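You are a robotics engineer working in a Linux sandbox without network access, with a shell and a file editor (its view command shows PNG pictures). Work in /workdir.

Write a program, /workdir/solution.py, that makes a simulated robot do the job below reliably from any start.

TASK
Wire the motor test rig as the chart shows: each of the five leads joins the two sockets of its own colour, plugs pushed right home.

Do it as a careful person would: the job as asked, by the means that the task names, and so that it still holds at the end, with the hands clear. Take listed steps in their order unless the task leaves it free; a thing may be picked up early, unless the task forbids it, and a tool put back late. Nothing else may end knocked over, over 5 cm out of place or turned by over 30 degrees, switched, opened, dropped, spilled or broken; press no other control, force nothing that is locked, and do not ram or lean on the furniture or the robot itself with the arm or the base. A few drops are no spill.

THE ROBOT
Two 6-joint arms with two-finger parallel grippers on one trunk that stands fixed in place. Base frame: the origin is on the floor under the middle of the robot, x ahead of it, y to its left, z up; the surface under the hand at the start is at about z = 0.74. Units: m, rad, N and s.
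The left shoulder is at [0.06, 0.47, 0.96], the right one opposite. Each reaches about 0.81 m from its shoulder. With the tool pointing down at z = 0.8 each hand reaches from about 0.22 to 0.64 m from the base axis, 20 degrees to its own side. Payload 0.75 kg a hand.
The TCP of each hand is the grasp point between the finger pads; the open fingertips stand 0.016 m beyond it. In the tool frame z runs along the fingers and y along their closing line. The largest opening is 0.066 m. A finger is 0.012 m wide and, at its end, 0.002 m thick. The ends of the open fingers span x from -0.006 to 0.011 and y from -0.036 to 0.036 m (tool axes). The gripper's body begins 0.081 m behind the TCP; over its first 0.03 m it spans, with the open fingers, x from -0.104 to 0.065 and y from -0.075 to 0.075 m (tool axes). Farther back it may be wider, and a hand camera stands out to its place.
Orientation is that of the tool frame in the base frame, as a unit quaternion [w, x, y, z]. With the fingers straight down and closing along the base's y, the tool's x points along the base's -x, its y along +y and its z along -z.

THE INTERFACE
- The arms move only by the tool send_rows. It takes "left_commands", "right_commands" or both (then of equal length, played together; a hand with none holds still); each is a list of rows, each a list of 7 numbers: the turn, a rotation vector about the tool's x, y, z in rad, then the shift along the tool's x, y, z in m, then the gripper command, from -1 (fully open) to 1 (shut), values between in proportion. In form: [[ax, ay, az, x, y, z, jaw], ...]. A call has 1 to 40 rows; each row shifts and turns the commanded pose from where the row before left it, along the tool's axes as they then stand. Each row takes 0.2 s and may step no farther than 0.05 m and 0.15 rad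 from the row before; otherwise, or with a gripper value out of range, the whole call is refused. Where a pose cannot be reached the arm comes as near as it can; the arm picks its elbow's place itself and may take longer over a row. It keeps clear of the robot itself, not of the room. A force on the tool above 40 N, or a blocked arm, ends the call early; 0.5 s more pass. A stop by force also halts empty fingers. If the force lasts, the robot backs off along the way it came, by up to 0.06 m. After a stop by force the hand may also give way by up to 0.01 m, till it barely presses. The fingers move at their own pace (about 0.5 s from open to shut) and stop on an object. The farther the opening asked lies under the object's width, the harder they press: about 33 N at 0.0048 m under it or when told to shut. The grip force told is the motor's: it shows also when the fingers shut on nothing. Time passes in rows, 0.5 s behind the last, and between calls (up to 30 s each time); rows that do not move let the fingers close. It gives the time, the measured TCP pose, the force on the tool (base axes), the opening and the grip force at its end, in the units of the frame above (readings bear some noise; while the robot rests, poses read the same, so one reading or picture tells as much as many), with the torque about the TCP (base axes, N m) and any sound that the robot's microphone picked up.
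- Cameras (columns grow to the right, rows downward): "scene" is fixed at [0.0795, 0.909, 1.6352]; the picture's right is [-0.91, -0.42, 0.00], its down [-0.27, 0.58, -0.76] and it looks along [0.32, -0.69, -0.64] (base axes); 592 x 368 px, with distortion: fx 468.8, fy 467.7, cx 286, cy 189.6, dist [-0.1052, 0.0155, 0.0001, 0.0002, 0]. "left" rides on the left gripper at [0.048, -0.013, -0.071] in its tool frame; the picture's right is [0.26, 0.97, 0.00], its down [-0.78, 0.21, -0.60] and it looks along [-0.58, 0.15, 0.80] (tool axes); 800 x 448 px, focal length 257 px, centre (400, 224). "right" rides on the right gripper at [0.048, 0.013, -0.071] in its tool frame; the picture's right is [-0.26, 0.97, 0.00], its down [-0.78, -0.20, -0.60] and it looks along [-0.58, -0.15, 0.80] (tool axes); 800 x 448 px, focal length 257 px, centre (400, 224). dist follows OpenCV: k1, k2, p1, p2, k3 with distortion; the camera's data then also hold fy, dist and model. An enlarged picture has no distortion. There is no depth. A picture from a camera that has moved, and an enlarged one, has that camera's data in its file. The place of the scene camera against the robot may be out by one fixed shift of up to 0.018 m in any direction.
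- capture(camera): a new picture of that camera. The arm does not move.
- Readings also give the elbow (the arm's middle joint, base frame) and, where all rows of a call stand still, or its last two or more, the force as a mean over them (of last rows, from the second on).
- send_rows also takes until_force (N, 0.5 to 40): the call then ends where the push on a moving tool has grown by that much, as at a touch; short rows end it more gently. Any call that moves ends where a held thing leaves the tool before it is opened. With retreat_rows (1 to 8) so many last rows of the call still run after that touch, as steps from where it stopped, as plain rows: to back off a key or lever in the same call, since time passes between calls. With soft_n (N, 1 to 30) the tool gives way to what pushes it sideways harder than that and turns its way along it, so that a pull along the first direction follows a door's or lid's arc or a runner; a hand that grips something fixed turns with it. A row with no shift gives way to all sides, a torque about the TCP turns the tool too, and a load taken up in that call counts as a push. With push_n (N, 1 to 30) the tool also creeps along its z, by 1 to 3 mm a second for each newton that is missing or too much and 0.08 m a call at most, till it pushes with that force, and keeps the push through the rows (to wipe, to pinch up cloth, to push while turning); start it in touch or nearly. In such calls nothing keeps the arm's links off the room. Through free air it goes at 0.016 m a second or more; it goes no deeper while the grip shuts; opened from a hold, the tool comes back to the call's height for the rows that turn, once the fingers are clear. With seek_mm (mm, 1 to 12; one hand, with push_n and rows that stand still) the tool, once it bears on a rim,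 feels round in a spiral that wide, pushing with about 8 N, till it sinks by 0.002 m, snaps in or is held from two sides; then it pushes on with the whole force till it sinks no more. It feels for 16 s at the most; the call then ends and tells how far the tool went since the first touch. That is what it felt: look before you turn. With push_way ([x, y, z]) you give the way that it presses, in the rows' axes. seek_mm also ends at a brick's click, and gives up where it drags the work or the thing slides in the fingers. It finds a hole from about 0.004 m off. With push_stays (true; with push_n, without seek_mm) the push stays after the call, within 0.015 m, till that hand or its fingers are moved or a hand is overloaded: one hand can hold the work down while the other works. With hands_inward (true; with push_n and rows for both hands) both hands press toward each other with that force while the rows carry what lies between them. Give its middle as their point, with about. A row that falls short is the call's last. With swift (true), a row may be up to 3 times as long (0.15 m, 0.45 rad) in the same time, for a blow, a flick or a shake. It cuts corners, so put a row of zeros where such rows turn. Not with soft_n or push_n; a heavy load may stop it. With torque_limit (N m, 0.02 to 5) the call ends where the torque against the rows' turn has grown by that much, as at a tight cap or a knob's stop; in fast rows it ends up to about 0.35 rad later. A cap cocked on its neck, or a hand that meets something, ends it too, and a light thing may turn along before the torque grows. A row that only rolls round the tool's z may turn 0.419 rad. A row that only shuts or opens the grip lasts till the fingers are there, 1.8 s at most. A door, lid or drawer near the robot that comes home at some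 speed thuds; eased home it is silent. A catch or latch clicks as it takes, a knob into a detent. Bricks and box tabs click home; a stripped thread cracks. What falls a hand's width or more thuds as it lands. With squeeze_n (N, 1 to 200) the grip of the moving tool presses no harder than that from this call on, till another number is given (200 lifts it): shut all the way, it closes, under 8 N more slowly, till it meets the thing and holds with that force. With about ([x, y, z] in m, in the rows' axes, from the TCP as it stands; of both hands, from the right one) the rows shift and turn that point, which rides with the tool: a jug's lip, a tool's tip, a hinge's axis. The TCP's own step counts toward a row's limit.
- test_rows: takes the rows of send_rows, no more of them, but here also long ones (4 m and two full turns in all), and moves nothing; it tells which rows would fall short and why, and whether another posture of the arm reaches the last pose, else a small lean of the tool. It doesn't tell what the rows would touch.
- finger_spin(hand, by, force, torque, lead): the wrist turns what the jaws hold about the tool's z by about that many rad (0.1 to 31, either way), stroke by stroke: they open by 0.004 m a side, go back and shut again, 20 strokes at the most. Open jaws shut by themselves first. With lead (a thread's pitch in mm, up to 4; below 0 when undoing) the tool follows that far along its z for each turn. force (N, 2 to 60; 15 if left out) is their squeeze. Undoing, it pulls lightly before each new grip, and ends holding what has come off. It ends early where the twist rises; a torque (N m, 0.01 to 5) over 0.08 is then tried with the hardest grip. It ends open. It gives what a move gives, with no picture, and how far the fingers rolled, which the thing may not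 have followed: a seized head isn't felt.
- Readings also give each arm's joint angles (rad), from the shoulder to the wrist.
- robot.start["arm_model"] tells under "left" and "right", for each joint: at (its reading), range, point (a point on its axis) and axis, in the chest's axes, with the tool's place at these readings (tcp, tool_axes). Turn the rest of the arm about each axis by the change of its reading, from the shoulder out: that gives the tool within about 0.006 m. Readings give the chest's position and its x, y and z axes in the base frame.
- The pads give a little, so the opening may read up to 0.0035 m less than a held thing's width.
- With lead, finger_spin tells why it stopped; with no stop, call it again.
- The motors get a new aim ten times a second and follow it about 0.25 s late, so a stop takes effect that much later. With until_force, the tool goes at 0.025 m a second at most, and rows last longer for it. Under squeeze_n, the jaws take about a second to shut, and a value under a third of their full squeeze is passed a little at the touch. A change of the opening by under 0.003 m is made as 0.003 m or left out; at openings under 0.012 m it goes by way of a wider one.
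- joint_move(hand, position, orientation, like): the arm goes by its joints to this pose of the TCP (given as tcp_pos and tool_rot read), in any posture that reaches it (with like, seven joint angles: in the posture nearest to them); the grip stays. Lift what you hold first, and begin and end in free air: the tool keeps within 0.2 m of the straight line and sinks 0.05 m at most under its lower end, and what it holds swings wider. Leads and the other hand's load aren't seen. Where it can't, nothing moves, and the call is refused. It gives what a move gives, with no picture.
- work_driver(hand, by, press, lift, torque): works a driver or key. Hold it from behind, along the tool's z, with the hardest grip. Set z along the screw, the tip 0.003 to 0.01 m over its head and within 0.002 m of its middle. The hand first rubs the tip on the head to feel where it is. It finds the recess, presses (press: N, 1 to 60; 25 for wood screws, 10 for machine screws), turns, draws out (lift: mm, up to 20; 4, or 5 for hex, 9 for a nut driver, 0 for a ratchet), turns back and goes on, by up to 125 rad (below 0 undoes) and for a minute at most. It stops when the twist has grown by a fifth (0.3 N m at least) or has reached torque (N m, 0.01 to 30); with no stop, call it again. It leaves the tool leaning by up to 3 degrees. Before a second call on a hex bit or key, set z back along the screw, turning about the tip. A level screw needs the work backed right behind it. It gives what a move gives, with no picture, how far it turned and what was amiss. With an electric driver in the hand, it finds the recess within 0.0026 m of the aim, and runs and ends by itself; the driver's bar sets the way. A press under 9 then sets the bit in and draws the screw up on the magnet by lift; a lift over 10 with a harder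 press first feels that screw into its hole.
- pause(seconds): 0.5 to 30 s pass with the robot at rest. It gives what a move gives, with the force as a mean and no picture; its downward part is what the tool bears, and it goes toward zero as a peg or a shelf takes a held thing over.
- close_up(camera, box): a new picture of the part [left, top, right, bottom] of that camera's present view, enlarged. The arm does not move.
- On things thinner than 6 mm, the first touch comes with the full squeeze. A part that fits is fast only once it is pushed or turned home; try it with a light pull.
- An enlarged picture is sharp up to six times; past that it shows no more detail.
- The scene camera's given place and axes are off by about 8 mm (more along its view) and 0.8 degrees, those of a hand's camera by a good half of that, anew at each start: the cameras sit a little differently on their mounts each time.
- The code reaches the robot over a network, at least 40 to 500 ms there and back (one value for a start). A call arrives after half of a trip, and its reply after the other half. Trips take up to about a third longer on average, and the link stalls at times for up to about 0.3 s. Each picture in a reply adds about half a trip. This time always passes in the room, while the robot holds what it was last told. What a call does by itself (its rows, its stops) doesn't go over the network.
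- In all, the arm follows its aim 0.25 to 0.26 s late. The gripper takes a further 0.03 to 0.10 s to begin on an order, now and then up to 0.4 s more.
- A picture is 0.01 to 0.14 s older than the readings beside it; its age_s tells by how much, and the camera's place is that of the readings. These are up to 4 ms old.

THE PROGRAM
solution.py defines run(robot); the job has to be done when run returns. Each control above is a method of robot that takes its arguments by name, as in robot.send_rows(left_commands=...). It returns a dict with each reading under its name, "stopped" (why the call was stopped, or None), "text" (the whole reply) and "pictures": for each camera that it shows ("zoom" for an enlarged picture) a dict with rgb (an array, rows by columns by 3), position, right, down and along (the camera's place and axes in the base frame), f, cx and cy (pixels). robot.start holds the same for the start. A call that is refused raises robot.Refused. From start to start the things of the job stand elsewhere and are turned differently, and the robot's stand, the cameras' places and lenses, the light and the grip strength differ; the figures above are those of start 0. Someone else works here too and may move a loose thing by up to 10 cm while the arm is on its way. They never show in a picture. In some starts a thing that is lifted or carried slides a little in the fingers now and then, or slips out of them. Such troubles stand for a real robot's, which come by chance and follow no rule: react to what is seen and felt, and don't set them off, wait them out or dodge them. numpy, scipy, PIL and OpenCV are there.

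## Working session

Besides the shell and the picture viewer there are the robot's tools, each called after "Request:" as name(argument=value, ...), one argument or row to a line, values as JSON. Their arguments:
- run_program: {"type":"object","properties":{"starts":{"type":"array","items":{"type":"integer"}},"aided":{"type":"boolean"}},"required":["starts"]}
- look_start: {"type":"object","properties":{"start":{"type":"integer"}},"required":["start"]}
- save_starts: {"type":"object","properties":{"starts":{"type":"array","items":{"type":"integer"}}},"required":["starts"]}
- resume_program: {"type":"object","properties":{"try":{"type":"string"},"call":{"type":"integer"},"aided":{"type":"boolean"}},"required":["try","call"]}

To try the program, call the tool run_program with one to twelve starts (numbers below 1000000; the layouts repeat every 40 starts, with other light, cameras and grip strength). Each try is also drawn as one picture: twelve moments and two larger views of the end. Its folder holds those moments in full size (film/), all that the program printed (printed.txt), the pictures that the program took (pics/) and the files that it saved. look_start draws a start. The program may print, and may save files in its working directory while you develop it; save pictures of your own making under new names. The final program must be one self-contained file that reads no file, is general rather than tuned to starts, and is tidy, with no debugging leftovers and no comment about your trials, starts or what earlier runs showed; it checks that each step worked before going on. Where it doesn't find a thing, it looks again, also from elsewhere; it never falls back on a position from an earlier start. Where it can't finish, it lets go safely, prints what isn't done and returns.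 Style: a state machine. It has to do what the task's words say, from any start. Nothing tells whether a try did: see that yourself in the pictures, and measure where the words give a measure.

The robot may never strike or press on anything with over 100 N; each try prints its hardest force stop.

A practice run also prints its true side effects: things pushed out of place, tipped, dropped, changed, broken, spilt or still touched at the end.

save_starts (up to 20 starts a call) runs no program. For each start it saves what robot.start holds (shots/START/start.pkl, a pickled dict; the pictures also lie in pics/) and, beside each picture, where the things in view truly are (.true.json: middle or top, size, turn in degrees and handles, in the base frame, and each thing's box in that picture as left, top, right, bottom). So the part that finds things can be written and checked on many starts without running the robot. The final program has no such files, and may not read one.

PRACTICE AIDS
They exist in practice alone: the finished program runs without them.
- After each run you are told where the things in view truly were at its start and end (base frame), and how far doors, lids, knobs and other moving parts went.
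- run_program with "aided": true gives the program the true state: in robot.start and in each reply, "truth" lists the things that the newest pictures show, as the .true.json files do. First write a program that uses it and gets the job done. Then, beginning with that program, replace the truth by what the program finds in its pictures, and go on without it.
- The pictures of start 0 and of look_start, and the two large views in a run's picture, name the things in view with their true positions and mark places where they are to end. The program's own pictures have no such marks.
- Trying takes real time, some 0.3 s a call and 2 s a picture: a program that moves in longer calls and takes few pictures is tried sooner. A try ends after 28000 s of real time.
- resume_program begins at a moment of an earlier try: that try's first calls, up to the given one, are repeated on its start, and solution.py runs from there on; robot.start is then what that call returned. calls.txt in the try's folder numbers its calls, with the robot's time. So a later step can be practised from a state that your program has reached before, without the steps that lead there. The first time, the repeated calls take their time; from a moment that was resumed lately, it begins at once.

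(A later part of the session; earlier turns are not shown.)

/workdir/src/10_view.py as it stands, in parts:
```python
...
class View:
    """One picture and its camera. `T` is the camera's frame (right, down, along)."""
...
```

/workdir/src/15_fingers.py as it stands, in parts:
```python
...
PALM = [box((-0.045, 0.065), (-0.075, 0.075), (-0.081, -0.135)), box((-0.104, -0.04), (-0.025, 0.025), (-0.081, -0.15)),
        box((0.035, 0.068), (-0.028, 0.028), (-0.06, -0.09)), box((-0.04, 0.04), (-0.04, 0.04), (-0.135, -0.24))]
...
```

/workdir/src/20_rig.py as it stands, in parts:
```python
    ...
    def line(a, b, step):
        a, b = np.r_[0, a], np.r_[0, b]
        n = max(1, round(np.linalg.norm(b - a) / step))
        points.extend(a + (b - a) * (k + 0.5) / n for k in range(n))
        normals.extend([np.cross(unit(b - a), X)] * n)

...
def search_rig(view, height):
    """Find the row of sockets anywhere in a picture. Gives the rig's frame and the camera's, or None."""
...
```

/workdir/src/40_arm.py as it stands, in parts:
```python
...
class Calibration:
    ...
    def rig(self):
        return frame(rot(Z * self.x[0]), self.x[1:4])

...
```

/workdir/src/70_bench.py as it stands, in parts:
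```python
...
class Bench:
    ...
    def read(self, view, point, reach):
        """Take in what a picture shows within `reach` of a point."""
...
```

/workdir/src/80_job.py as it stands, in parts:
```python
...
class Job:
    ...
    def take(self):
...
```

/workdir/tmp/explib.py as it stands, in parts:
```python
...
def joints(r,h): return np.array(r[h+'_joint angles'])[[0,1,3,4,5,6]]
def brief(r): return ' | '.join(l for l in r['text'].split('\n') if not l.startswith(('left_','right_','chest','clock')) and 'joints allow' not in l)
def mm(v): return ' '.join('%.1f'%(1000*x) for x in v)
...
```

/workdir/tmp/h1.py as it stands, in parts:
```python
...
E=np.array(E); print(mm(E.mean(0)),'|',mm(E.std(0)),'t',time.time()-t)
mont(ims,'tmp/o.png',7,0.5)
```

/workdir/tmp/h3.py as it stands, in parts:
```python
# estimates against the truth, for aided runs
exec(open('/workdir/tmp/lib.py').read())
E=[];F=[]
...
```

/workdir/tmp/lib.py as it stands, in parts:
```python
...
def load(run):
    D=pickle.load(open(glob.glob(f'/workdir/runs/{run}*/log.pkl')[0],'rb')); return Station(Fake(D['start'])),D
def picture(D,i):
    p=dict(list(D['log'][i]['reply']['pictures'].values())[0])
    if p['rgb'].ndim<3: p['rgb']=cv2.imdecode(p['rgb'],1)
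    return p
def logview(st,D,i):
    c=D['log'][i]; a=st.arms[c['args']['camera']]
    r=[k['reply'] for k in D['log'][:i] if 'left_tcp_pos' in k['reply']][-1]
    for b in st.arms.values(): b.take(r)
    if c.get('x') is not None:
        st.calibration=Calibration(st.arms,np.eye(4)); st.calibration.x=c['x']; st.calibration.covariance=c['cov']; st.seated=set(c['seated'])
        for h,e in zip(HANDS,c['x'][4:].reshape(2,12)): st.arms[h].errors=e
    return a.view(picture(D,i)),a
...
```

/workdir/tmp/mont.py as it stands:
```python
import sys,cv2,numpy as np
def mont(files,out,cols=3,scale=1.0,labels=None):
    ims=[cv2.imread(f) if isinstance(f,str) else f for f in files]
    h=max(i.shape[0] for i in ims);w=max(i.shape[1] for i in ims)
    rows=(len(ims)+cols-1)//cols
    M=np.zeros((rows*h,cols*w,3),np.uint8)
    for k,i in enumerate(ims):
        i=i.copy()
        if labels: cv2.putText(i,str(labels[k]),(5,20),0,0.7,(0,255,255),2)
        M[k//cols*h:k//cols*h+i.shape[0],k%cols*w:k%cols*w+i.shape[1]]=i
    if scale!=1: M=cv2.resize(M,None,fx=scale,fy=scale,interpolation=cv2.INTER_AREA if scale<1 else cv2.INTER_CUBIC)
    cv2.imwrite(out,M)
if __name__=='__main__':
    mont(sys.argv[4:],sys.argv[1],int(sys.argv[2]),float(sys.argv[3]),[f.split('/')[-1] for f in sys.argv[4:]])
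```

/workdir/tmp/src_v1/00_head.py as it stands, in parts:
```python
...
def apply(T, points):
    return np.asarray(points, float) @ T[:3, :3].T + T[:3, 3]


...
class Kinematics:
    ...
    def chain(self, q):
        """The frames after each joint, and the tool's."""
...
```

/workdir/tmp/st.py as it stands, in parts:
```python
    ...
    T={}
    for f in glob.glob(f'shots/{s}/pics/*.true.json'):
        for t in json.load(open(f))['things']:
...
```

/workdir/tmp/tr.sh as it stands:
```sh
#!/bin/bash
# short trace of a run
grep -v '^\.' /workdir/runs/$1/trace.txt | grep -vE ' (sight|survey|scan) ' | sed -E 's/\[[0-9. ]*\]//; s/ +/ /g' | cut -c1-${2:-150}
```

```bash
cd /workdir && tmp/tr.sh 016_start3 140 | head -90
```

```text
52 take black 429.7 265.6 85 -> 1 left 22 -8 
60 grip 19 off -1.8 2.5 2.5 w 0.0098
67 line held -2.3 0.8 0.8 pitch -2 0.91 roll 0 tip -21.4 0.4 -0.3
72 in -3.8 -0.5 -0.1 |-0.4 -0.3 0.1 |3.2 0.2 0.6
77 push 5.2/15 9.6/13 11.8/24 16.1/23 snap 16.0 0.2 0.9
81 socket 0.96 0.83 0.0 -0.3
83 take black 401.1 -60.6 -101 -> 2 left 22 8 
91 grip 19 off 0.4 0.6 1.7 w 0.0098
98 line held 0.5 0.2 0.5 pitch -1 0.9 roll 0 tip -18.6 0.0 0.1
104 in -4.6 -0.6 -0.0 |0.2 0.5 0.1 |2.3 -0.7 0.6 |4.3 -1.1 0.5
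108 push 8.7/12 11.1/21 16.0/17 snap 16.0 -1.2 0.7
112 socket 0.94 0.85 1.0 0.2
115 take yellow 441.1 -229.6 -85 -> 7 right 17 8 
123 grip 19 off -1.4 0.7 -0.0 w 0.0098
130 line held 0.1 -0.3 0.3 pitch -1 0.86 roll 0 tip -19.3 -1.2 0.9
139 MISS -3.2 0.1 0.4 |0.6 0.5 -0.4 |0.7 0.5 -0.5 |0.9 0.7 -0.5 |0.9 0.7 -0.7 |1.1 1.0 -0.6
146 line held 0.3 -0.1 0.6 pitch 2 0.9 roll 0 tip -18.3 1.2 3.3
152 in -4.1 0.2 -0.2 |-0.3 0.1 -0.0 |2.8 0.5 0.8 |4.0 1.0 0.8
159 push 6.0/11 9.2/20 10.1/26 10.7/29 11.9/34 Z16.4/21 snap 16.3 0.5 2.4
163 socket 0.98 0.89 -1.0 0.4
172 take red 338.8 244.7 87 -> 0 left 22 0 
180 grip 19 off -1.1 0.9 1.4 w 0.0098
187 line held -1.2 0.6 0.7 pitch -1 0.9 roll 8 tip -22.8 -0.8 0.2
195 MISS -4.1 0.9 0.2 |-1.2 -1.1 -0.6 |-1.0 -1.0 -0.6 |-0.9 -1.1 -0.6 |-0.7 -0.9 -0.7 |-0.6 -0.9 -0.7
202 line held -0.0 0.1 -0.2 pitch 1 0.89 roll 8 tip -21.0 -1.5 -0.3
208 in -4.7 -0.2 -0.1 |0.3 0.5 -0.3 |2.5 -0.1 0.3 |3.8 -0.3 0.3
213 push 7.6/7 9.4/20 10.8/24 15.2/23 snap 14.8 -0.3 0.4
217 socket 0.99 0.83 1.0 0.4
220 take red 317.7 -22.5 -98 -> 3 left 22 0 
229 grip 19 off -0.9 0.7 0.2 w 0.0098
236 line held 1.7 -0.0 -0.4 pitch -1 0.86 roll -8 tip -17.7 -0.4 -0.8
242 in -4.4 -0.6 -0.2 |0.2 -0.0 0.4 |2.8 -0.5 0.7 |4.3 -0.6 0.4
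247 push 8.4/14 10.7/23 12.2/21 16.0/24 snap 15.9 -0.7 0.7
251 socket 0.98 0.82 1.0 0.6
253 take yellow 380.4 102.2 103 -> 5 left 17 0 
261 grip 27 off 1.2 -3.1 1.0 w 0.0098
270 search yellow
272 take yellow 451.1 37.9 12 -> 5 right 32 8 
276 gone
276 search yellow
278 take yellow 451.3 35.6 13 -> 5 right 32 8 
281 gone
281 search yellow
283 take yellow 451.4 35.3 13 -> 5 right 32 8 
286 gone
286 search yellow
288 take yellow 451.5 34.9 13 -> 5 right 32 8 
291 gone
291 search yellow
293 take yellow 450.9 35.2 12 -> 5 right 32 8 
296 gone
296 search yellow
298 take yellow 451.3 35.7 12 -> 5 right 32 8 
301 gone
301 search yellow
303 take yellow 451.0 35.2 12 -> 5 right 32 8 
306 gone
306 search yellow
308 take yellow 451.0 35.4 12 -> 5 right 32 8 
311 gone
311 search yellow
313 take yellow 451.3 35.3 13 -> 5 right 32 8 
316 gone
316 search yellow
318 take yellow 451.1 35.1 12 -> 5 right 32 8 
321 gone
321 search yellow
323 take yellow 450.9 35.3 12 -> 5 right 32 8 
326 gone
326 search yellow
328 take yellow 451.0 35.2 12 -> 5 right 32 8 
331 gone
331 search yellow
333 take yellow 451.2 35.2 12 -> 5 right 32 8 
336 gone
336 search yellow
338 take yellow 450.9 35.3 12 -> 5 right 32 8 
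341 gone
341 search yellow
343 take yellow 450.8 35.3 12 -> 5 right 32 8 
346 gone
346 search yellow
348 take yellow 450.9 35.3 12 -> 5 right 32 8 
351 gone
351 search yellow
353 take yellow 451.5 35.3 12 -> 5 right 32 8 
356 gone
356 search yellow
392 take blue 290.2 158.9 83 -> 4 left 22 0 
401 grip 19 off -1.5 1.3 0.5 w 0.0098
```

View /workdir/runs/016_start3/film.png

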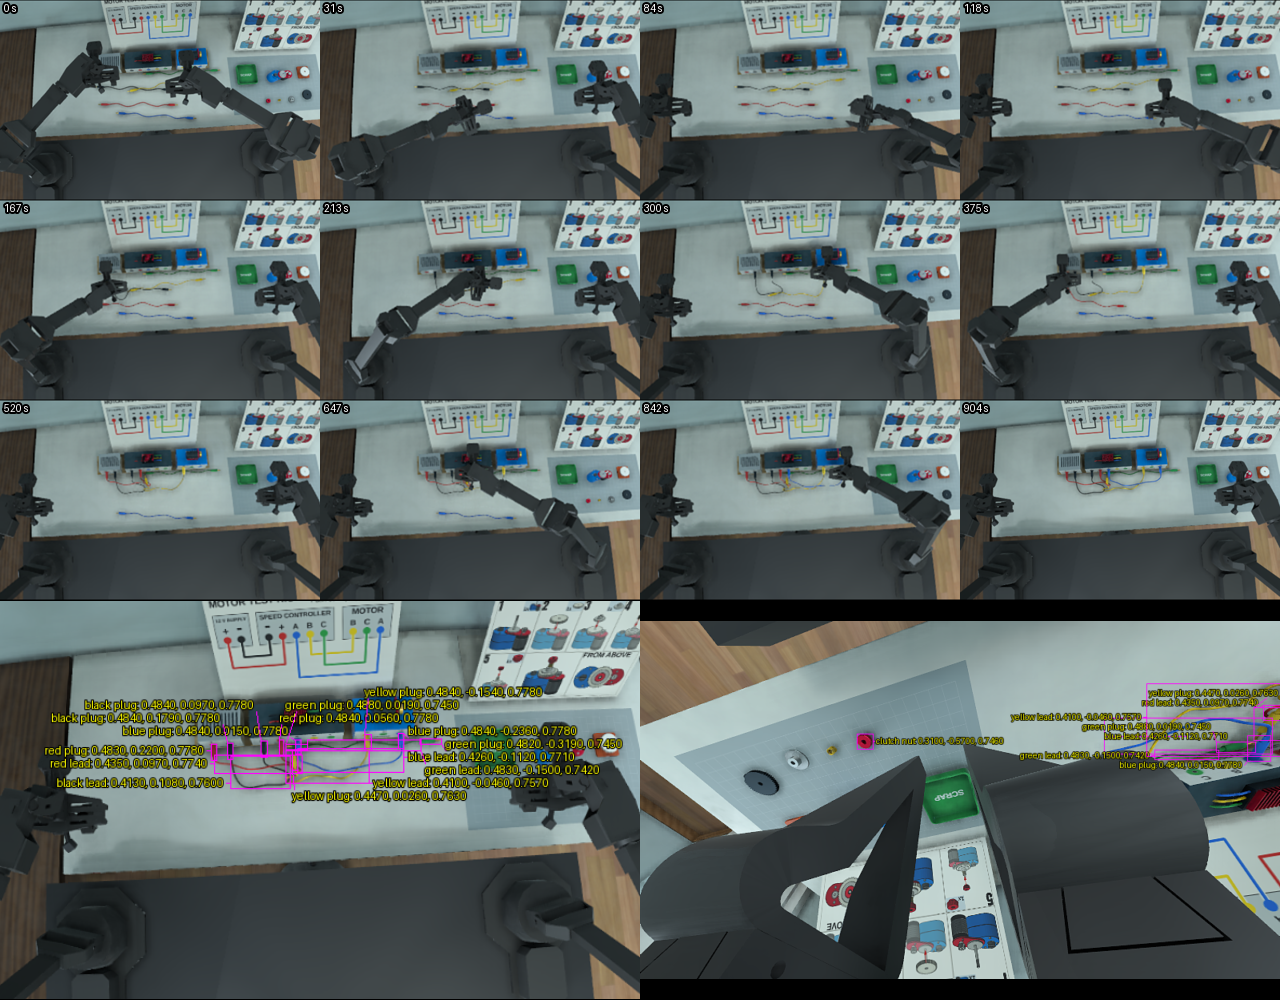

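```bash
cd /workdir && cat > tmp/m1.py <<'E'
exec(open('/workdir/tmp/lib.py').read())
import json
COL={'black':(0,0,0),'red':(0,0,220),'yellow':(0,200,230),'green':(0,150,0),'blue':(220,80,0)}
ims=[]
for s in range(30):
    T={}
    for f in glob.glob(f'shots/{s}/pics/*.true.json'):
        for t in json.load(open(f))['things']: T[(t['name'],tuple(t['centre']))]=t
    T=list(T.values())
    im=np.full((190,330,3),255,np.uint8)
    P=lambda p:(int(165-p[1]*350),int(190-(p[0]-0.12)*350))
    for t in T:
        n=t['name']
        if n.endswith('lead'):
            c=np.unique(np.array(t['corners']),axis=0)
            for a in c:
                for b in c: cv2.line(im,P(a),P(b),COL[n.split()[0]],1)
        elif n.endswith('plug'): cv2.circle(im,P(t['centre']),4,COL[n.split()[0]],-1)
        else:
            cv2.circle(im,P(t['centre']),3,(128,128,128),1); 
            if s<3: print(s,n,t['centre'],t.get('size'))
    cv2.putText(im,str(s),(3,14),0,0.5,(0,0,0))
    cv2.rectangle(im,(0,0),(329,189),(0,0,0))
    ims.append(im)
cv2.imwrite('tmp/o.png',np.vstack([np.hstack(ims[i:i+5]) for i in range(0,30,5)]))
E
python3 tmp/m1.py
```

```text
0 scrap tray [0.5, -0.425, 0.751] [0.1, 0.1, 0.022]
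```

View /workdir/tmp/o.png

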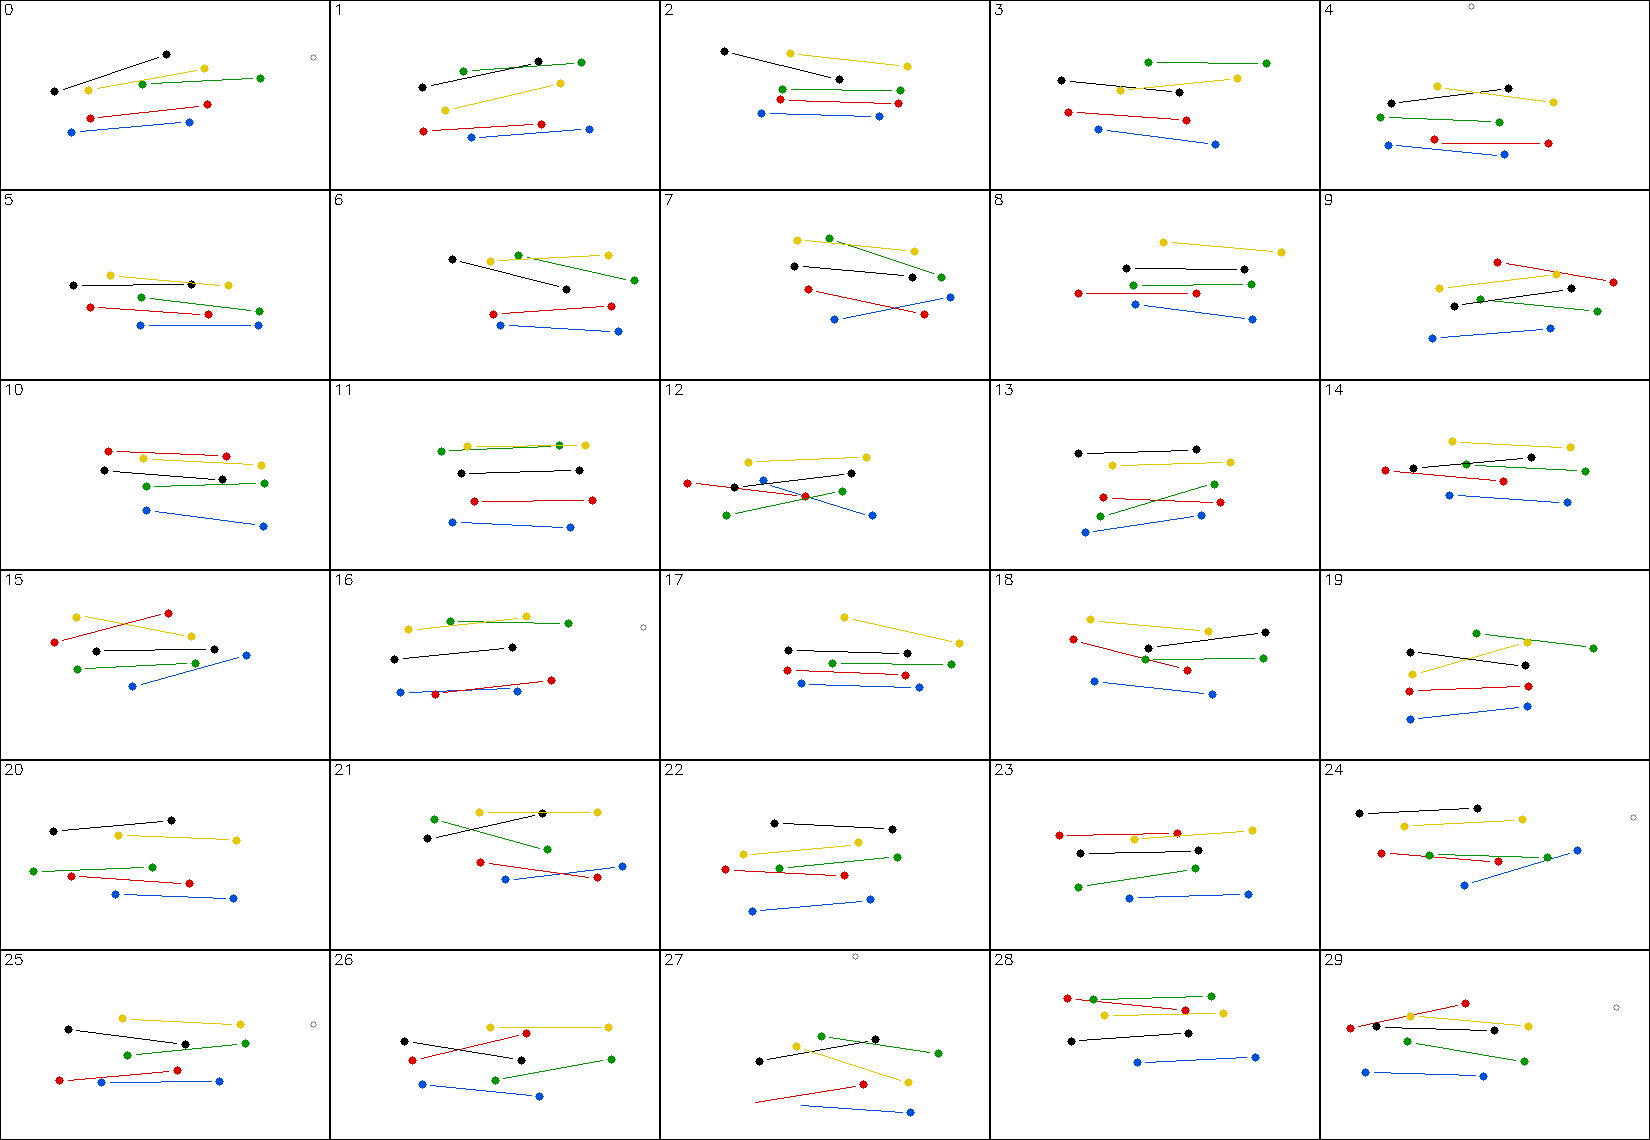

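```bash
cd /workdir && cat tmp/n3.py | head -30; cat > tmp/m2.py <<'E'
exec(open('/workdir/tmp/lib.py').read())
import json
out={}
for s in range(30):
    start=pickle.load(open(f'shots/{s}/start.pkl','rb'))
    T={}
    for f in glob.glob(f'shots/{s}/pics/*.true.json'):
        for t in json.load(open(f))['things']: T[(t['name'],tuple(t['centre']))]=t
    T=list(T.values())
    xs=[]
    for c in ('scene','left','right'):
        f=search_rig(View(start['pictures'][c]),0.778)
        if f: xs.append((c,f[0][:2,3].round(3)))
    ch=[t['centre'] for t in T if t['name']=='wiring chart']
    print(s,xs,ch)
    out[s]=(T,ch)
pickle.dump(out,open('tmp/truths.pkl','wb'))
E
python3 tmp/m2.py
```

```text
exec(open('tmp/lib.py').read())
import json
st,D=load('011_start4'); logview(st,D,50); P=Planner(st); t=time.time()
for x,y,h in((0.264,0.14,62),(0.247,0.27,88),(0.222,-0.05,-85),(0.228,0.09,85),(0.198,-0.24,-95),(0.22,-0.2,-125),(0.26,0,0),(0.24,0,180),(0.24,0.1,150)):
    plug=plug_frame([x,y,0.7455],h*DEG)@frame(p=0.015*X); c,a,tl=P.hold(P.pick_costs(plug)); print(x,y,h,round(c,1),a.hand,round(tl/DEG),round(P.pick(a,plug,tl)[1]/DEG))
print(time.time()-t)
for k in range(10): print(k,P.seat_costs(k).round(1).tolist())
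0 [] []
1 [] []
2 [('scene', array([ 0.887, -0.208]))] []
3 [('right', array([0.501, 0.017]))] [[0.695, -0.018, 0.873]]
4 [('right', array([0.428, 0.064]))] [[0.645, 0.04, 0.873]]
5 [] [[0.695, -0.01, 0.873]]
6 [('scene', array([ 0.85 , -0.314]))] []
7 [] [[0.744, -0.118, 0.873]]
8 [('right', array([ 0.541, -0.033]))] []
9 [] [[0.695, -0.11, 0.873]]
10 [('right', array([ 0.477, -0.035]))] [[0.697, -0.13, 0.873]]
11 [('right', array([ 0.493, -0.036]))] [[0.696, -0.098, 0.873]]
12 [] []
13 [('scene', array([1.048, 0.042]))] [[0.695, -0.01, 0.873]]
14 [('scene', array([0.945, 0.19 ])), ('right', array([0.553, 0.009]))] []
15 [('right', array([0.539, 0.06 ]))] []
16 [('scene', array([ 0.891, -0.132]))] []
17 [('scene', array([0.914, 0.171]))] [[0.747, -0.069, 0.873]]
18 [('scene', array([ 0.941, -0.226])), ('right', array([0.558, 0.002]))] [[0.748, -0.052, 0.873]]
19 [] [[0.693, -0.009, 0.873]]
20 [('right', array([0.505, 0.124]))] []
21 [('scene', array([0.929, 0.155]))] []
22 [] [[0.691, 0.056, 0.873]]
23 [] [[0.696, 0.008, 0.873]]
24 [] []
25 [('scene', array([0.966, 0.197]))] []
26 [('scene', array([ 0.927, -0.108]))] []
27 [] [[0.645, -0.086, 0.873]]
28 [('right', array([0.882, 0.043]))] [[0.745, -0.01, 0.873]]
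29 [('scene', array([1.066, 0.116]))] []
```

```bash
cd /workdir && cat tmp/pv.py; grep -n "saw green" runs/016_start3/trace.txt | head -8;  grep -n "saw black\|saw yellow" runs/016_start2/trace.txt | head -8; tmp/tr.sh 016_start1 120 | grep -E "take|tow|search|END|lay" | head -30; tmp/tr.sh 016_start2 120 | grep -E "take|tow|search|END|lay|STOP" | head -30
```

```text
exec(open('/workdir/tmp/lib.py').read())
# pv.py RUN cols scale idx...   (idx: the last picture taken before that call number)
st,D=load(sys.argv[1]); P=[i for i,c in enumerate(D['log']) if c['reply'].get('pictures')]
sel=[max(p for p in P if p<=int(a)) for a in sys.argv[4:]]
if not sel: print(P)
else: mont([(255*(picture(D,i)['rgb'][::-1,::-1,::-1]/255.)**0.75).astype(np.uint8) for i in sel],'/workdir/tmp/o.png',int(sys.argv[2]),float(sys.argv[3]),sel)
6:.31   saw green 486.4 -311.8 -90 0.98
7:.31   saw green 506.6 -446.4 92 0.37
8:.31   saw green 411.0 -442.5 84 0.36
9:.33   saw green 486.1 -311.6 -90 0.72
10:.33   saw green 412.0 -444.2 91 0.36
16:.41   saw green 487.5 -310.9 -89 1.06
18:.43   saw green 485.6 19.0 90 0.82
22:.45   saw green 485.5 19.6 90 0.77
9:.31   saw yellow 465.9 -234.8 -96 0.9
17:.37   saw black 428.5 -37.6 -103 0.72
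19:.37   saw yellow 467.0 -232.6 -95 1.06
21:.39   saw yellow 467.1 -232.9 -96 1.06
22:.41   saw black 428.9 -35.3 -104 0.85
23:.41   saw yellow 499.7 96.2 84 0.99
24:.43   saw black 429.5 -36.0 -104 1.02
26:.45   saw black 237.2 -22.9 -90 0.34
59 search black
97 take yellow 423.7 -185.6 -77 -> 7 right 22 0 
132 take yellow 347.5 51.3 92 -> 5 right 27 0 
166 take green 460.2 84.0 94 -> 6 right 22 -24 
201 take black 399.4 196.0 96 -> 1 left 22 0 
236 take blue 293.1 -265.5 -86 -> 9 right 22 0 
270 take blue 277.5 -58.1 105 -> 4 right 22 0 
305 take red 288.0 198.7 93 -> 0 left 22 8 
341 take red 311.6 -74.8 -102 -> 3 left 27 8 
403 END [0, 1, 3, 4, 5, 6, 7, 9] picks 8 troubles 0
52 take black 508.7 284.5 76 -> 1 left 22 -8 
83 take black 417.5 -80.3 -84 -> 2 left 27 8 
115 take yellow 467.0 -233.1 -96 -> 7 right 17 8 
148 take green 398.2 -212.1 -90 -> 8 right 22 0 
181 take green 404.9 66.8 83 -> 6 right 27 -8 
218 take red 370.3 124.1 88 -> 0 left 17 0 
252 search red
266 take red 356.6 -25.9 -100 -> 3 left 22 8 
300 take blue 322.3 -152.3 -91 -> 9 right 17 0 
332 STOP stops so far: 1, the hardest at 40 N | stopped in row 4 (right hand): the force on the tool passed its limit at
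340 STOP stops so far: 2, the hardest at 40 N | stopped in row 2 (right hand): the force on the tool passed its limit at
350 STOP stops so far: 3, the hardest at 40 N | stopped in row 2 (right hand): the force on the tool passed its limit at
373 search blue
381 take blue 334.4 -1.3 107 -> 4 right 27 0 
416 take yellow 500.2 91.8 56 -> 5 left 17 -8 
428 take yellow 501.4 90.8 54 -> 5 left 22 -16 
434 STOP stops so far: 4, the hardest at 40 N | stopped in row 2 (left hand): the force on the tool passed its limit at 
439 take yellow 501.2 90.8 54 -> 5 left 22 -16 
451 take yellow 507.2 79.2 47 -> 5 left 27 -32 
484 STOP stops so far: 5, the hardest at 40 N | stopped in row 3 (left hand): the force on the tool passed its limit at 
538 END [0, 1, 2, 3, 4, 6, 7, 8, 9] picks 15 troubles 1
```

```bash
cd /workdir && python3 tmp/pv.py 016_start3 2 1.0 30 40 42 44
```

```text
(no output)
```

View /workdir/tmp/o.png

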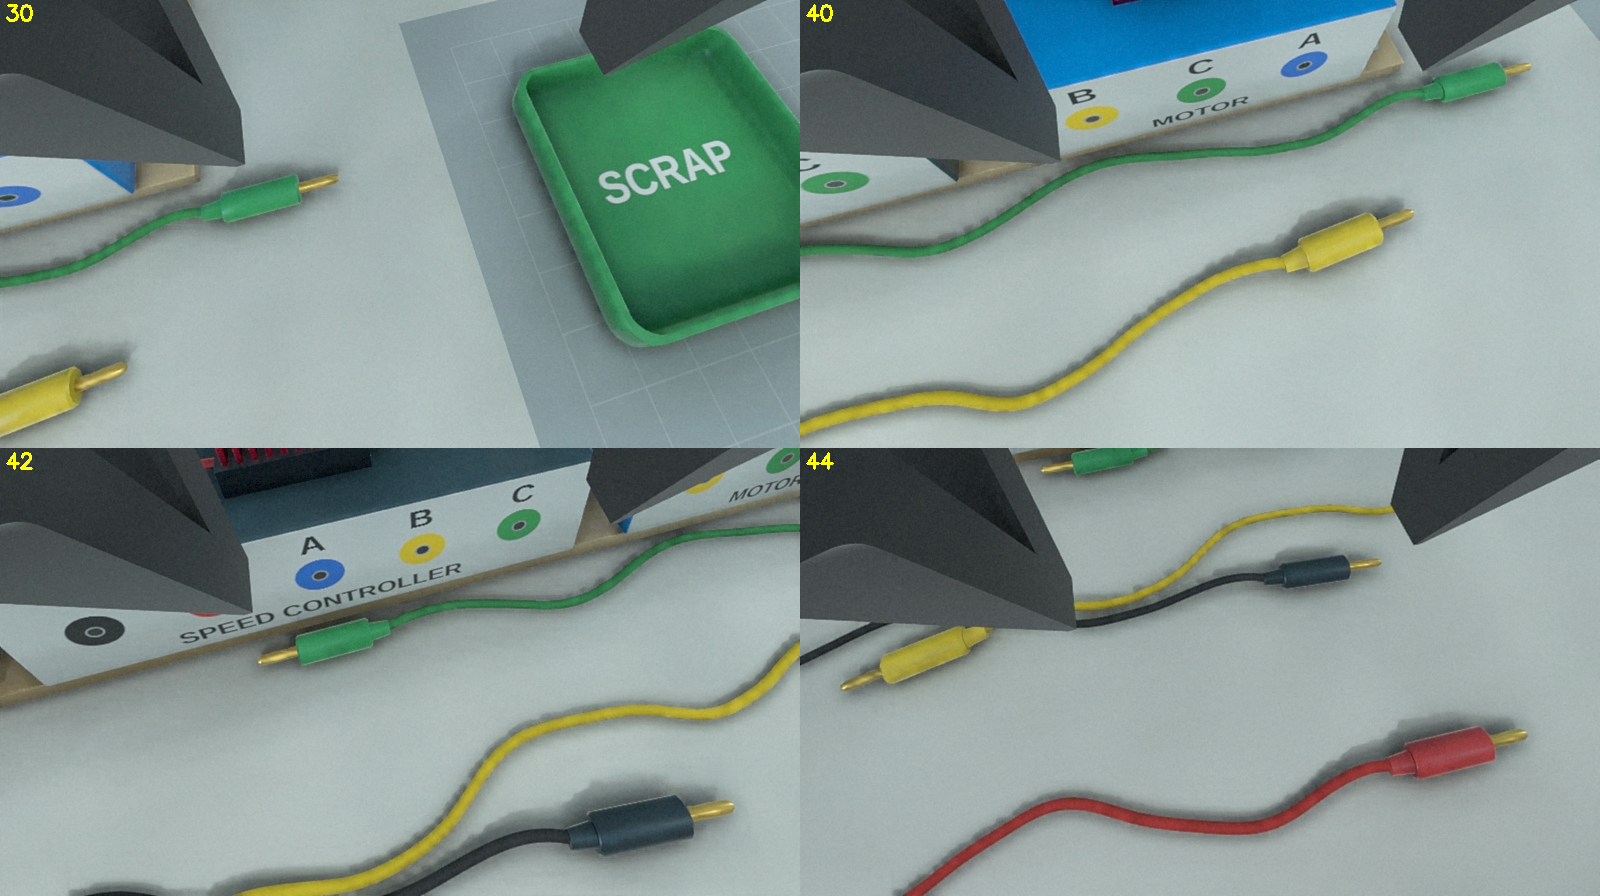

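```bash
cd /workdir && grep -v '^\.' runs/016_start6/trace.txt | grep -B3 -A6 STOP | cut -c1-330 | head -30; echo; grep -v '^\.' runs/016_start5/trace.txt | grep -B3 -A4 STOP | cut -c1-330 | head -24; echo;  grep -v '^\.' runs/016_start27/trace.txt | grep -E "take|tow|search|END|lay|STOP|scan" | cut -c1-400; grep "saw blue" runs/016_start27/trace.txt | awk '$NF>0.6' | head -20
```

```text
275 socket 1.0 0.91 0.0 -0.2
278 search yellow
280 take yellow 477.0 -366.4 -58 -> 7 right 32 16  [0.23 0.22 0.19 0.16]
281 STOP stops so far: 1, the hardest at 43 N | stopped in row 3 (right hand): the force on the tool passed its limit at 43 N (the readings are from after the stop); the commanded pose is now the measured one
286 take yellow 477.0 -366.3 -58 -> 7 right 27 16  [0.23 0.24 0.19 0.19]
294   grip 16 [0.11 0.12 0.08 0.11] off -0.0 0.1 1.5 w 0.0096
300 sight -0.3 -3.0 -0.3 -0.0 0.1 -0.0
301   line held 0.2 0.2 0.9 pitch -1 0.89 roll -8 tip -19.4 -0.8 -0.1
307   in -4.5 0.6 -0.8 |-0.2 0.1 -0.6 |2.4 -0.0 0.6 |4.0 -0.1 0.3
313   push 6.2/9 9.4/15 11.6/21 12.6/26 16.2/23 snap 16.0 0.2 0.6

288 socket 0.96 0.82 0.0 -0.2
290 take black 390.6 -71.6 -70 -> 2 left 27 0  [0.25 0.27 0.18 0.25]
298   grip 19 [0.   0.   0.09 0.  ] off 4.8 -1.6 8.7 w 0.0025
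298 STOP left hand out of reach, approached as far as the arm can: row 1 (row 1: the arm can't take that pose from this posture; short by 0.0 m and 0.052 rad)
306 take black 394.0 -68.9 -74 -> 2 left 32 0  [0.46 0.38 0.38 0.29]
314   grip 16 [0. 0. 0. 0.] off 1.4 -3.8 6.4 w 0.0097
320 sight 0.0 -1.8 0.6 -0.1 -0.6 -0.7
321   line held 2.1 0.6 -1.6 pitch -0 0.9 roll 0 tip -17.1 1.3 -1.0

57 scan [('green', '374.1 -314.6', np.float64(1.01), np.float64(0.0)), ('blue', '204.7 -235.0', np.float64(0.89), np.float64(0.54)), ('yellow', '290.8 -229.9', np.float64(1.05), np.float64(0.1)), ('red', '283.0 -99.6', np.float64(1.01), np.float64(0.12)), ('green', '421.0 14.4', np.float64(1.08), np.float64(0.0)), ('blue', '223.5 96.9', np.float64(0.98), np.float64(0.18)), ('black', '349.1 192.7',
57 search black
66 take green 420.5 16.6 81 -> 6 right 22 -16  [0. 0. 0. 0.]
101 take green 360.5 -326.9 -131 -> 8 right 12 0  [0. 0. 0. 0.]
135 take yellow 388.9 87.3 69 -> 5 right 27 0  [0.12 0.12 0.12 0.09]
169 take yellow 278.4 -285.2 -74 -> 7 right 22 0  [0.12 0.12 0.12 0.09]
201 take black 373.5 -140.6 -83 -> 2 right 22 8  [0.28 0.28 0.27 0.26]
235 take black 344.4 179.0 102 -> 1 left 17 0  [0.25 0.25 0.24 0.21]
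284 take red 283.6 -100.8 -80 -> 3 right 22 0  [0.24 0.24 0.22 0.21]
293 tow 228.4 229.8 747.9 349.4 -163.8 819.3
317 take red 238.3 204.0 84 -> 0 left 17 16  [0.31 0.29 0.34 0.26]
352 take blue 223.5 95.2 87 -> 4 right 22 24  [0.38 0.31 0.41 0.26]
414 END [0, 1, 2, 3, 4, 5, 6, 7, 8] picks 9 troubles 0
.32   saw blue 204.9 -238.8 -94 0.71
.34   saw blue 204.7 -235.0 -93 0.89
.44   saw blue 222.1 93.7 87 0.86
.47   saw blue 223.5 96.9 87 0.98
.317   saw blue 223.7 97.1 87 0.82
.352   saw blue 223.5 95.2 87 0.99
.356   saw blue 222.4 93.5 87 1.01
```

```bash
cd /workdir && cat > tmp/m3.py <<'E'
exec(open('/workdir/tmp/lib.py').read())
st,D=load(sys.argv[1]); lo,hi=map(int,sys.argv[2].split('-'))
for i in range(lo,hi+1):
    c=D['log'][i]; r=c['reply']
    if c['name']!='send_rows': print(i,c['name']); continue
    h=list(c['args'])[0].split('_')[0]; rows=np.array(c['args'][h+'_commands'])
    print(i,h,len(rows),'tcp',mm(r[h+'_tcp_pos']),'cmd',mm(c['cmd'][h][:3,3]),'q',joints(r,h).round(2),'F',r[h+'_ft_force'],'w',r[h+'_gripper_width'],brief(r)[:100])
    if r['stopped']: print(rows[:6].round(3))
E
python3 tmp/m3.py 016_start6 277-284; python3 tmp/m3.py 016_start5 290-299
```

```text
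277 close_up
278 right 7 tcp 469.4 -358.1 884.0 cmd 467.1 -357.8 885.3 q [0.26 0.34 1.72 0.01 1.07 0.2 ] F [4.7, 2.1, -0.5] w 0.0208 
279 close_up
280 right 24 tcp 476.9 -358.5 816.4 cmd 471.6 -358.5 808.2 q [ 0.5   0.41  2.05 -1.05  0.62  2.4 ] F [-5.6, -1.7, 12.8] w 0.0172 
281 right 3 tcp 475.9 -358.4 816.1 cmd 465.6 -358.8 785.0 q [ 0.51  0.41  2.07 -1.11  0.63  2.49] F [-5.7, -1.7, 4.8] w 0.0176 stops so far: 1, the hardest at 43 N | stopped in row 3 (right hand): the force on the tool passed i
[[ 0.014  0.009 -0.01   0.014 -0.011  0.016  0.455]
 [ 0.     0.     0.     0.     0.     0.     0.455]
 [ 0.     0.     0.     0.     0.     0.     0.455]]
282 right 6 tcp 474.7 -359.4 889.5 cmd 476.8 -358.2 898.6 q [ 0.5   0.23  2.02 -0.86  0.75  2.16] F [-1.4, -1.2, -6.8] w 0.0176 stops so far: 1, the hardest at 43 N
283 joint_move
284 right 13 tcp 483.8 -368.4 883.8 cmd 489.8 -364.1 891.1 q [0.23 0.39 1.64 0.   1.13 0.18] F [-9.1, -2.3, 1.2] w 0.0176 stops so far: 1, the hardest at 43 N
290 left 20 tcp 388.3 -81.0 815.9 cmd 389.0 -77.1 811.7 q [ 1.01  0.88  1.09  0.13  0.67 -0.27] F [-0.1, -1.4, 3.6] w 0.0176 
291 left 3 tcp 389.2 -77.9 796.9 cmd 389.6 -73.1 792.7 q [ 1.    0.9   1.11  0.15  0.64 -0.29] F [-0.7, -1.3, 4.1] w 0.0176 
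292 close_up
293 left 2 tcp 389.0 -78.1 784.4 cmd 388.4 -73.5 779.7 q [ 1.    0.92  1.11  0.15  0.61 -0.29] F [0.0, 0.0, 3.6] w 0.0176 
294 left 2 tcp 389.9 -77.4 776.7 cmd 387.8 -73.4 770.5 q [ 1.    0.94  1.11  0.16  0.59 -0.29] F [1.1, -2.2, 3.9] w 0.0176 
295 left 2 tcp 391.7 -78.0 773.3 cmd 386.8 -73.7 762.6 q [ 1.    0.94  1.11  0.15  0.58 -0.29] F [-0.4, 4.1, 6.6] w 0.0176 
296 left 2 tcp 392.6 -79.6 770.7 cmd 384.8 -73.6 752.9 q [ 1.    0.95  1.11  0.16  0.56 -0.29] F [-2.4, 4.0, 10.0] w 0.0176 
297 left 4 tcp 398.1 -79.0 773.8 cmd 384.8 -73.6 752.9 q [ 1.    0.95  1.1   0.15  0.56 -0.28] F [-1.3, 5.4, 12.8] w 0.0025 
298 left 4 tcp 399.6 -79.2 775.2 cmd 384.8 -73.6 752.9 q [ 0.99  0.95  1.1   0.14  0.56 -0.28] F [1.4, -2.6, -0.2] w 0.0212 left hand out of reach, approached as far as the arm can: row 1 (row 1: the arm can't take that pose
299 left 8 tcp 387.0 -67.2 864.5 cmd 400.0 -78.8 904.9 q [ 1.    0.76  1.15  0.1   0.74 -0.22] F [2.1, -1.5, -4.6] w 0.0212 
```

```bash
cd /workdir && ls runs/016_start6/film; sed -n 279,284p runs/016_start6/calls.txt | cut -c1-200; python3 - <<'E'
exec(open('/workdir/tmp/lib.py').read())
st,D=load('016_start6'); v,a=logview(st,D,279); print(st.rig[:3,3])
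seen={}
for c in D['log'][:290]:
    for t in c['reply'].get('truth') or []:
        if not t['name'].endswith(('plug','lead')): seen[t['name']]=t
for t in seen.values(): print(t['name'],t['centre'],t.get('size'),t.get('yaw'))
a.take(D['log'][281]['reply'])
for S in PALM: print(apply(a.pose,S).round(3).min(0),apply(a.pose,S).round(3).max(0))
print([f[:3,3].round(3) for f in a.kinematics.chain(a.joints)])
import glob
fs=sorted(glob.glob('runs/016_start6/film/*'))
mont([cv2.imread(fs[0]),cv2.imread(fs[7]),picture(D,277)['rgb'][::-1,::-1,::-1],picture(D,279)['rgb'][::-1,::-1,::-1]],'tmp/o.png',2,1.0,[0,1,2,3])
E
```

```text
00_0s.png
01_31s.png
02_68s.png
03_99s.png
04_124s.png
05_156s.png
06_207s.png
07_258s.png
08_318s.png
09_397s.png
10_518s.png
11_629s.png
279 445.9 s send_rows
280 446.0 s close_up
281 451.8 s send_rows
282 452.9 s send_rows
283 454.8 s send_rows
284 457.0 s joint_move
[ 0.4943 -0.0886  0.7792]
scrap tray [0.45, -0.575, 0.751] [0.1, 0.1, 0.022] -90.0
wiring chart [0.697, -0.102, 0.873] [0.42, 0.193, 0.265] -89.0
[ 0.327 -0.411  0.824] [ 0.508 -0.23   0.972]
[ 0.39  -0.433  0.895] [ 0.484 -0.334  0.999]
[ 0.388 -0.33   0.821] [ 0.458 -0.266  0.88 ]
[ 0.309 -0.371  0.891] [ 0.451 -0.232  1.041]
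[array([ 0.06, -0.47,  0.96]), array([ 0.06, -0.47,  0.96]), array([ 0.212, -0.387,  1.212]), array([ 0.212, -0.387,  1.212]), array([ 0.374, -0.298,  0.976]), array([ 0.374, -0.298,  0.976]), array([ 0.476, -0.365,  0.818])]
```

View /workdir/tmp/o.png

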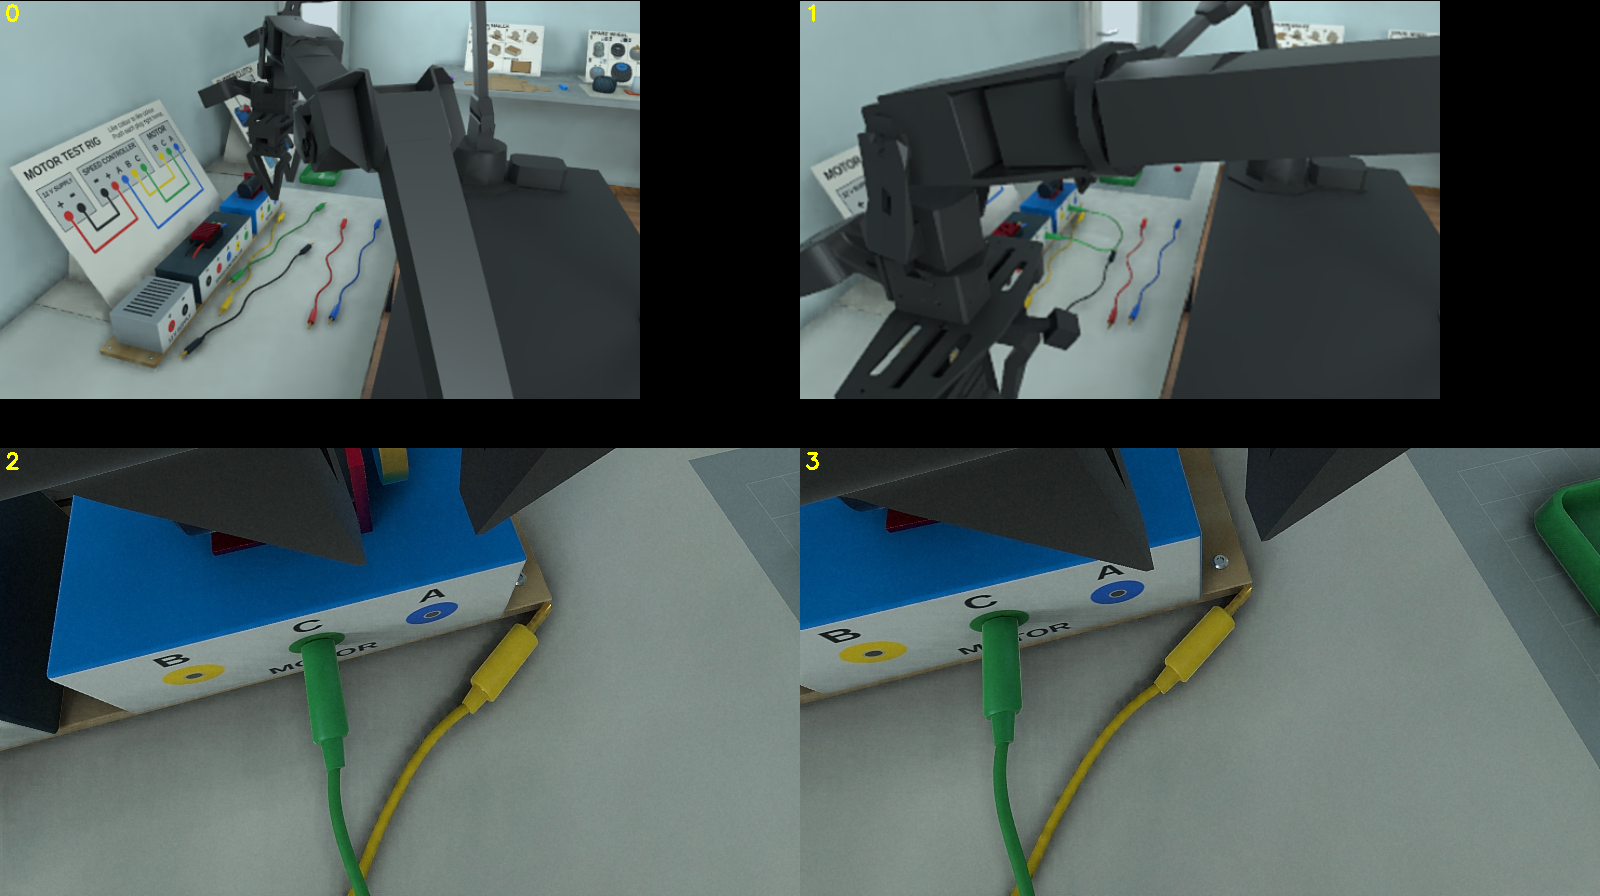

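```bash
cd /workdir && grep -v '^\.' runs/016_start2/trace.txt | sed -n '/^300 take/,/^381 take/p' | cut -c1-200; python3 tmp/m3.py 016_start2 322-334 | cut -c1-190; cat runs/016_*/trace.txt | grep " push " | sed -E 's/^[0-9]+ +push //' | awk '{print NF-4}' | sort -n | uniq -c; cat runs/016_*/trace.txt | grep " push " | grep -E "[pyYZ][0-9]|NO" | cut -c1-170
```

```text
300 take blue 322.3 -152.3 -91 -> 9 right 17 0  [0. 0. 0. 0.]
308   grip 19 [0. 0. 0. 0.] off 0.9 -0.2 1.0 w 0.0097
314 sight -1.4 1.9 3.4 0.9 0.4 -1.0
315   line held -1.3 -0.3 4.2 pitch 19 0.92 roll 0 tip -22.3 0.3 9.9
320 sight -5.7 2.2 0.2 0.0 -0.1 -1.1
321   line held -0.1 -0.0 -0.6 pitch 1 0.91 roll 0 tip -20.2 0.3 0.7
327   in -2.8 0.2 -0.1 |-0.3 -0.6 0.7 |3.5 -0.8 -0.4
332 STOP stops so far: 1, the hardest at 40 N | stopped in row 4 (right hand): the force on the tool passed its limit at 40 N (the readings are from after the stop); the commanded pose is now the meas
333   push 6.2/16 11.3/18 12.6/35 12.5/37 12.7/25 NO SNAP 11.8 -0.6 -0.8
340 STOP stops so far: 2, the hardest at 40 N | stopped in row 2 (right hand): the force on the tool passed its limit at 40 N (the readings are from after the stop); the commanded pose is now the meas
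341   push 12.2/27 12.3/21 12.3/39 12.5/26 NO SNAP 12.0 -0.9 -0.5
350 STOP stops so far: 3, the hardest at 40 N | stopped in row 2 (right hand): the force on the tool passed its limit at 40 N (the readings are from after the stop); the commanded pose is now the meas
351   push 11.9/20 12.0/22 12.1/32 12.2/28 12.3/40 y12.4/39 NO SNAP 11.9 -0.6 -0.7
354 sight -9.7 7.9 -3.4 -0.3 -0.7 -0.4
355 socket 1.0 0.97 3.0 5.1
366   push 10.8/18 11.6/18 12.3/26 16.2/27 snap 16.0 0.2 -0.9
369 sight -4.0 1.1 -2.2 0.3 0.1 0.0
370 socket 1.0 0.95 0.0 1.2
373 search blue
381 take blue 334.4 -1.3 107 -> 4 right 27 0  [0. 0. 0. 0.]
322 left 2 tcp 228.7 188.3 770.9 cmd 226.1 186.0 768.0 q [0.95 0.56 1.87 0.14 1.11 2.38] F [-4.5, 6.9, 3.3] w 0.0179 
323 left 2 tcp 229.4 187.9 764.9 cmd 226.7 185.5 761.0 q [0.95 0.58 1.87 0.14 1.1  2.38] F [-1.7, 4.9, 7.8] w 0.0172 
324 left 4 tcp 229.8 187.2 764.6 cmd 226.7 185.5 761.0 q [0.96 0.58 1.87 0.14 1.1  2.38] F [-3.0, 6.6, 7.2] w 0.0101 
325 left 5 tcp 227.6 189.6 828.0 cmd 228.1 186.8 832.4 q [0.95 0.43 1.86 0.14 1.26 2.38] F [-0.5, -0.3, -5.2] w 0.0097 
326 left 13 tcp 350.6 179.6 824.2 cmd 351.3 181.2 827.1 q [ 0.86  0.34  1.98 -0.25  0.67  1.16] F [4.7, -8.4, -4.5] w 0.0097 
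327 left 6 tcp 367.9 182.9 795.8 cmd 369.7 182.5 793.4 q [ 0.82  0.43  1.96 -0.28  0.6   1.16] F [-6.4, 4.9, 1.6] w 0.0097 
328 left 2 tcp 377.0 182.6 792.5 cmd 379.6 182.1 790.9 q [ 0.81  0.45  1.93 -0.27  0.6   1.13] F [-6.6, 4.7, 2.1] w 0.0097 
329 left 4 tcp 383.4 181.7 793.3 cmd 386.0 181.9 791.4 q [ 0.8   0.46  1.91 -0.26  0.61  1.12] F [-6.5, 5.1, 2.2] w 0.0097 
330 capture
331 close_up
332 left 2 tcp 390.7 182.0 795.5 cmd 393.2 182.0 792.9 q [ 0.79  0.47  1.89 -0.27  0.62  1.11] F [-6.6, 5.7, 1.2] w 0.0097 
333 left 2 tcp 395.8 181.6 794.3 cmd 398.3 182.0 792.6 q [ 0.78  0.48  1.87 -0.27  0.62  1.1 ] F [-6.2, 5.3, 1.9] w 0.0097 
334 left 2 tcp 398.8 181.8 795.2 cmd 401.3 182.2 792.9 q [ 0.78  0.48  1.86 -0.26  0.63  1.09] F [-6.3, 4.9, 0.8] w 0.0097 
      3 3
     41 4
     17 5
     12 6
      3 7
      1 9
229   push 5.7/14 8.6/18 9.8/24 10.7/31 11.4/34 y15.8/20 snap 15.8 0.5 0.7
334   push 5.1/16 8.7/15 9.9/19 11.3/23 12.1/30 p16.4/21 snap 16.4 0.1 1.2
80   push 5.1/13 9.0/15 10.0/22 11.2/22 11.7/28 y16.7/21 snap 16.7 0.3 1.5
117   push 6.1/11 7.3/16 7.6/25 8.2/26 8.6/29 Y9.6/27 Z14.6/19 snap 14.6 0.5 2.4
211   push 3.5/15 5.2/18 8.9/21 10.0/29 11.8/30 Y16.4/23 snap 15.9 -0.6 1.5
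333   push 6.2/16 11.3/18 12.6/35 12.5/37 12.7/25 NO SNAP 11.8 -0.6 -0.8
341   push 12.2/27 12.3/21 12.3/39 12.5/26 NO SNAP 12.0 -0.9 -0.5
351   push 11.9/20 12.0/22 12.1/32 12.2/28 12.3/40 y12.4/39 NO SNAP 11.9 -0.6 -0.7
485   push 12.0/19 14.4/23 14.7/26 14.8/35 15.0/37 Y15.7/25 NO SNAP 15.2 -0.5 0.3
228   push 5.4/15 9.7/18 9.9/27 10.7/29 12.1/20 Y16.7/21 snap 16.9 -1.5 0.9
346   push 6.4/12 11.0/15 11.5/23 11.9/22 12.5/24 p25.2/13 snap 24.9 -0.7 -0.1
380   push 6.5/15 10.2/20 11.8/25 12.1/19 13.3/22 p26.9/15 snap 27.0 -0.8 0.7
159   push 6.0/11 9.2/20 10.1/26 10.7/29 11.9/34 Z16.4/21 snap 16.3 0.5 2.4
454   push 4.6/12 8.7/16 9.5/26 10.2/29 10.6/31 y16.6/19 snap 16.2 0.1 0.8
247   push 5.0/14 8.3/11 9.1/20 9.9/22 10.7/22 p15.5/16 snap 15.3 0.7 0.9
83   push 8.6/20 8.8/20 8.8/23 8.9/17 8.9/28 y10.0/23 Y10.1/28 Z10.1/27 p16.6/15 snap 16.3 0.5 1.0
108   push 6.5/15 10.4/14 11.7/26 12.1/29 13.6/33 Y17.7/22 snap 17.3 -0.0 1.7
```

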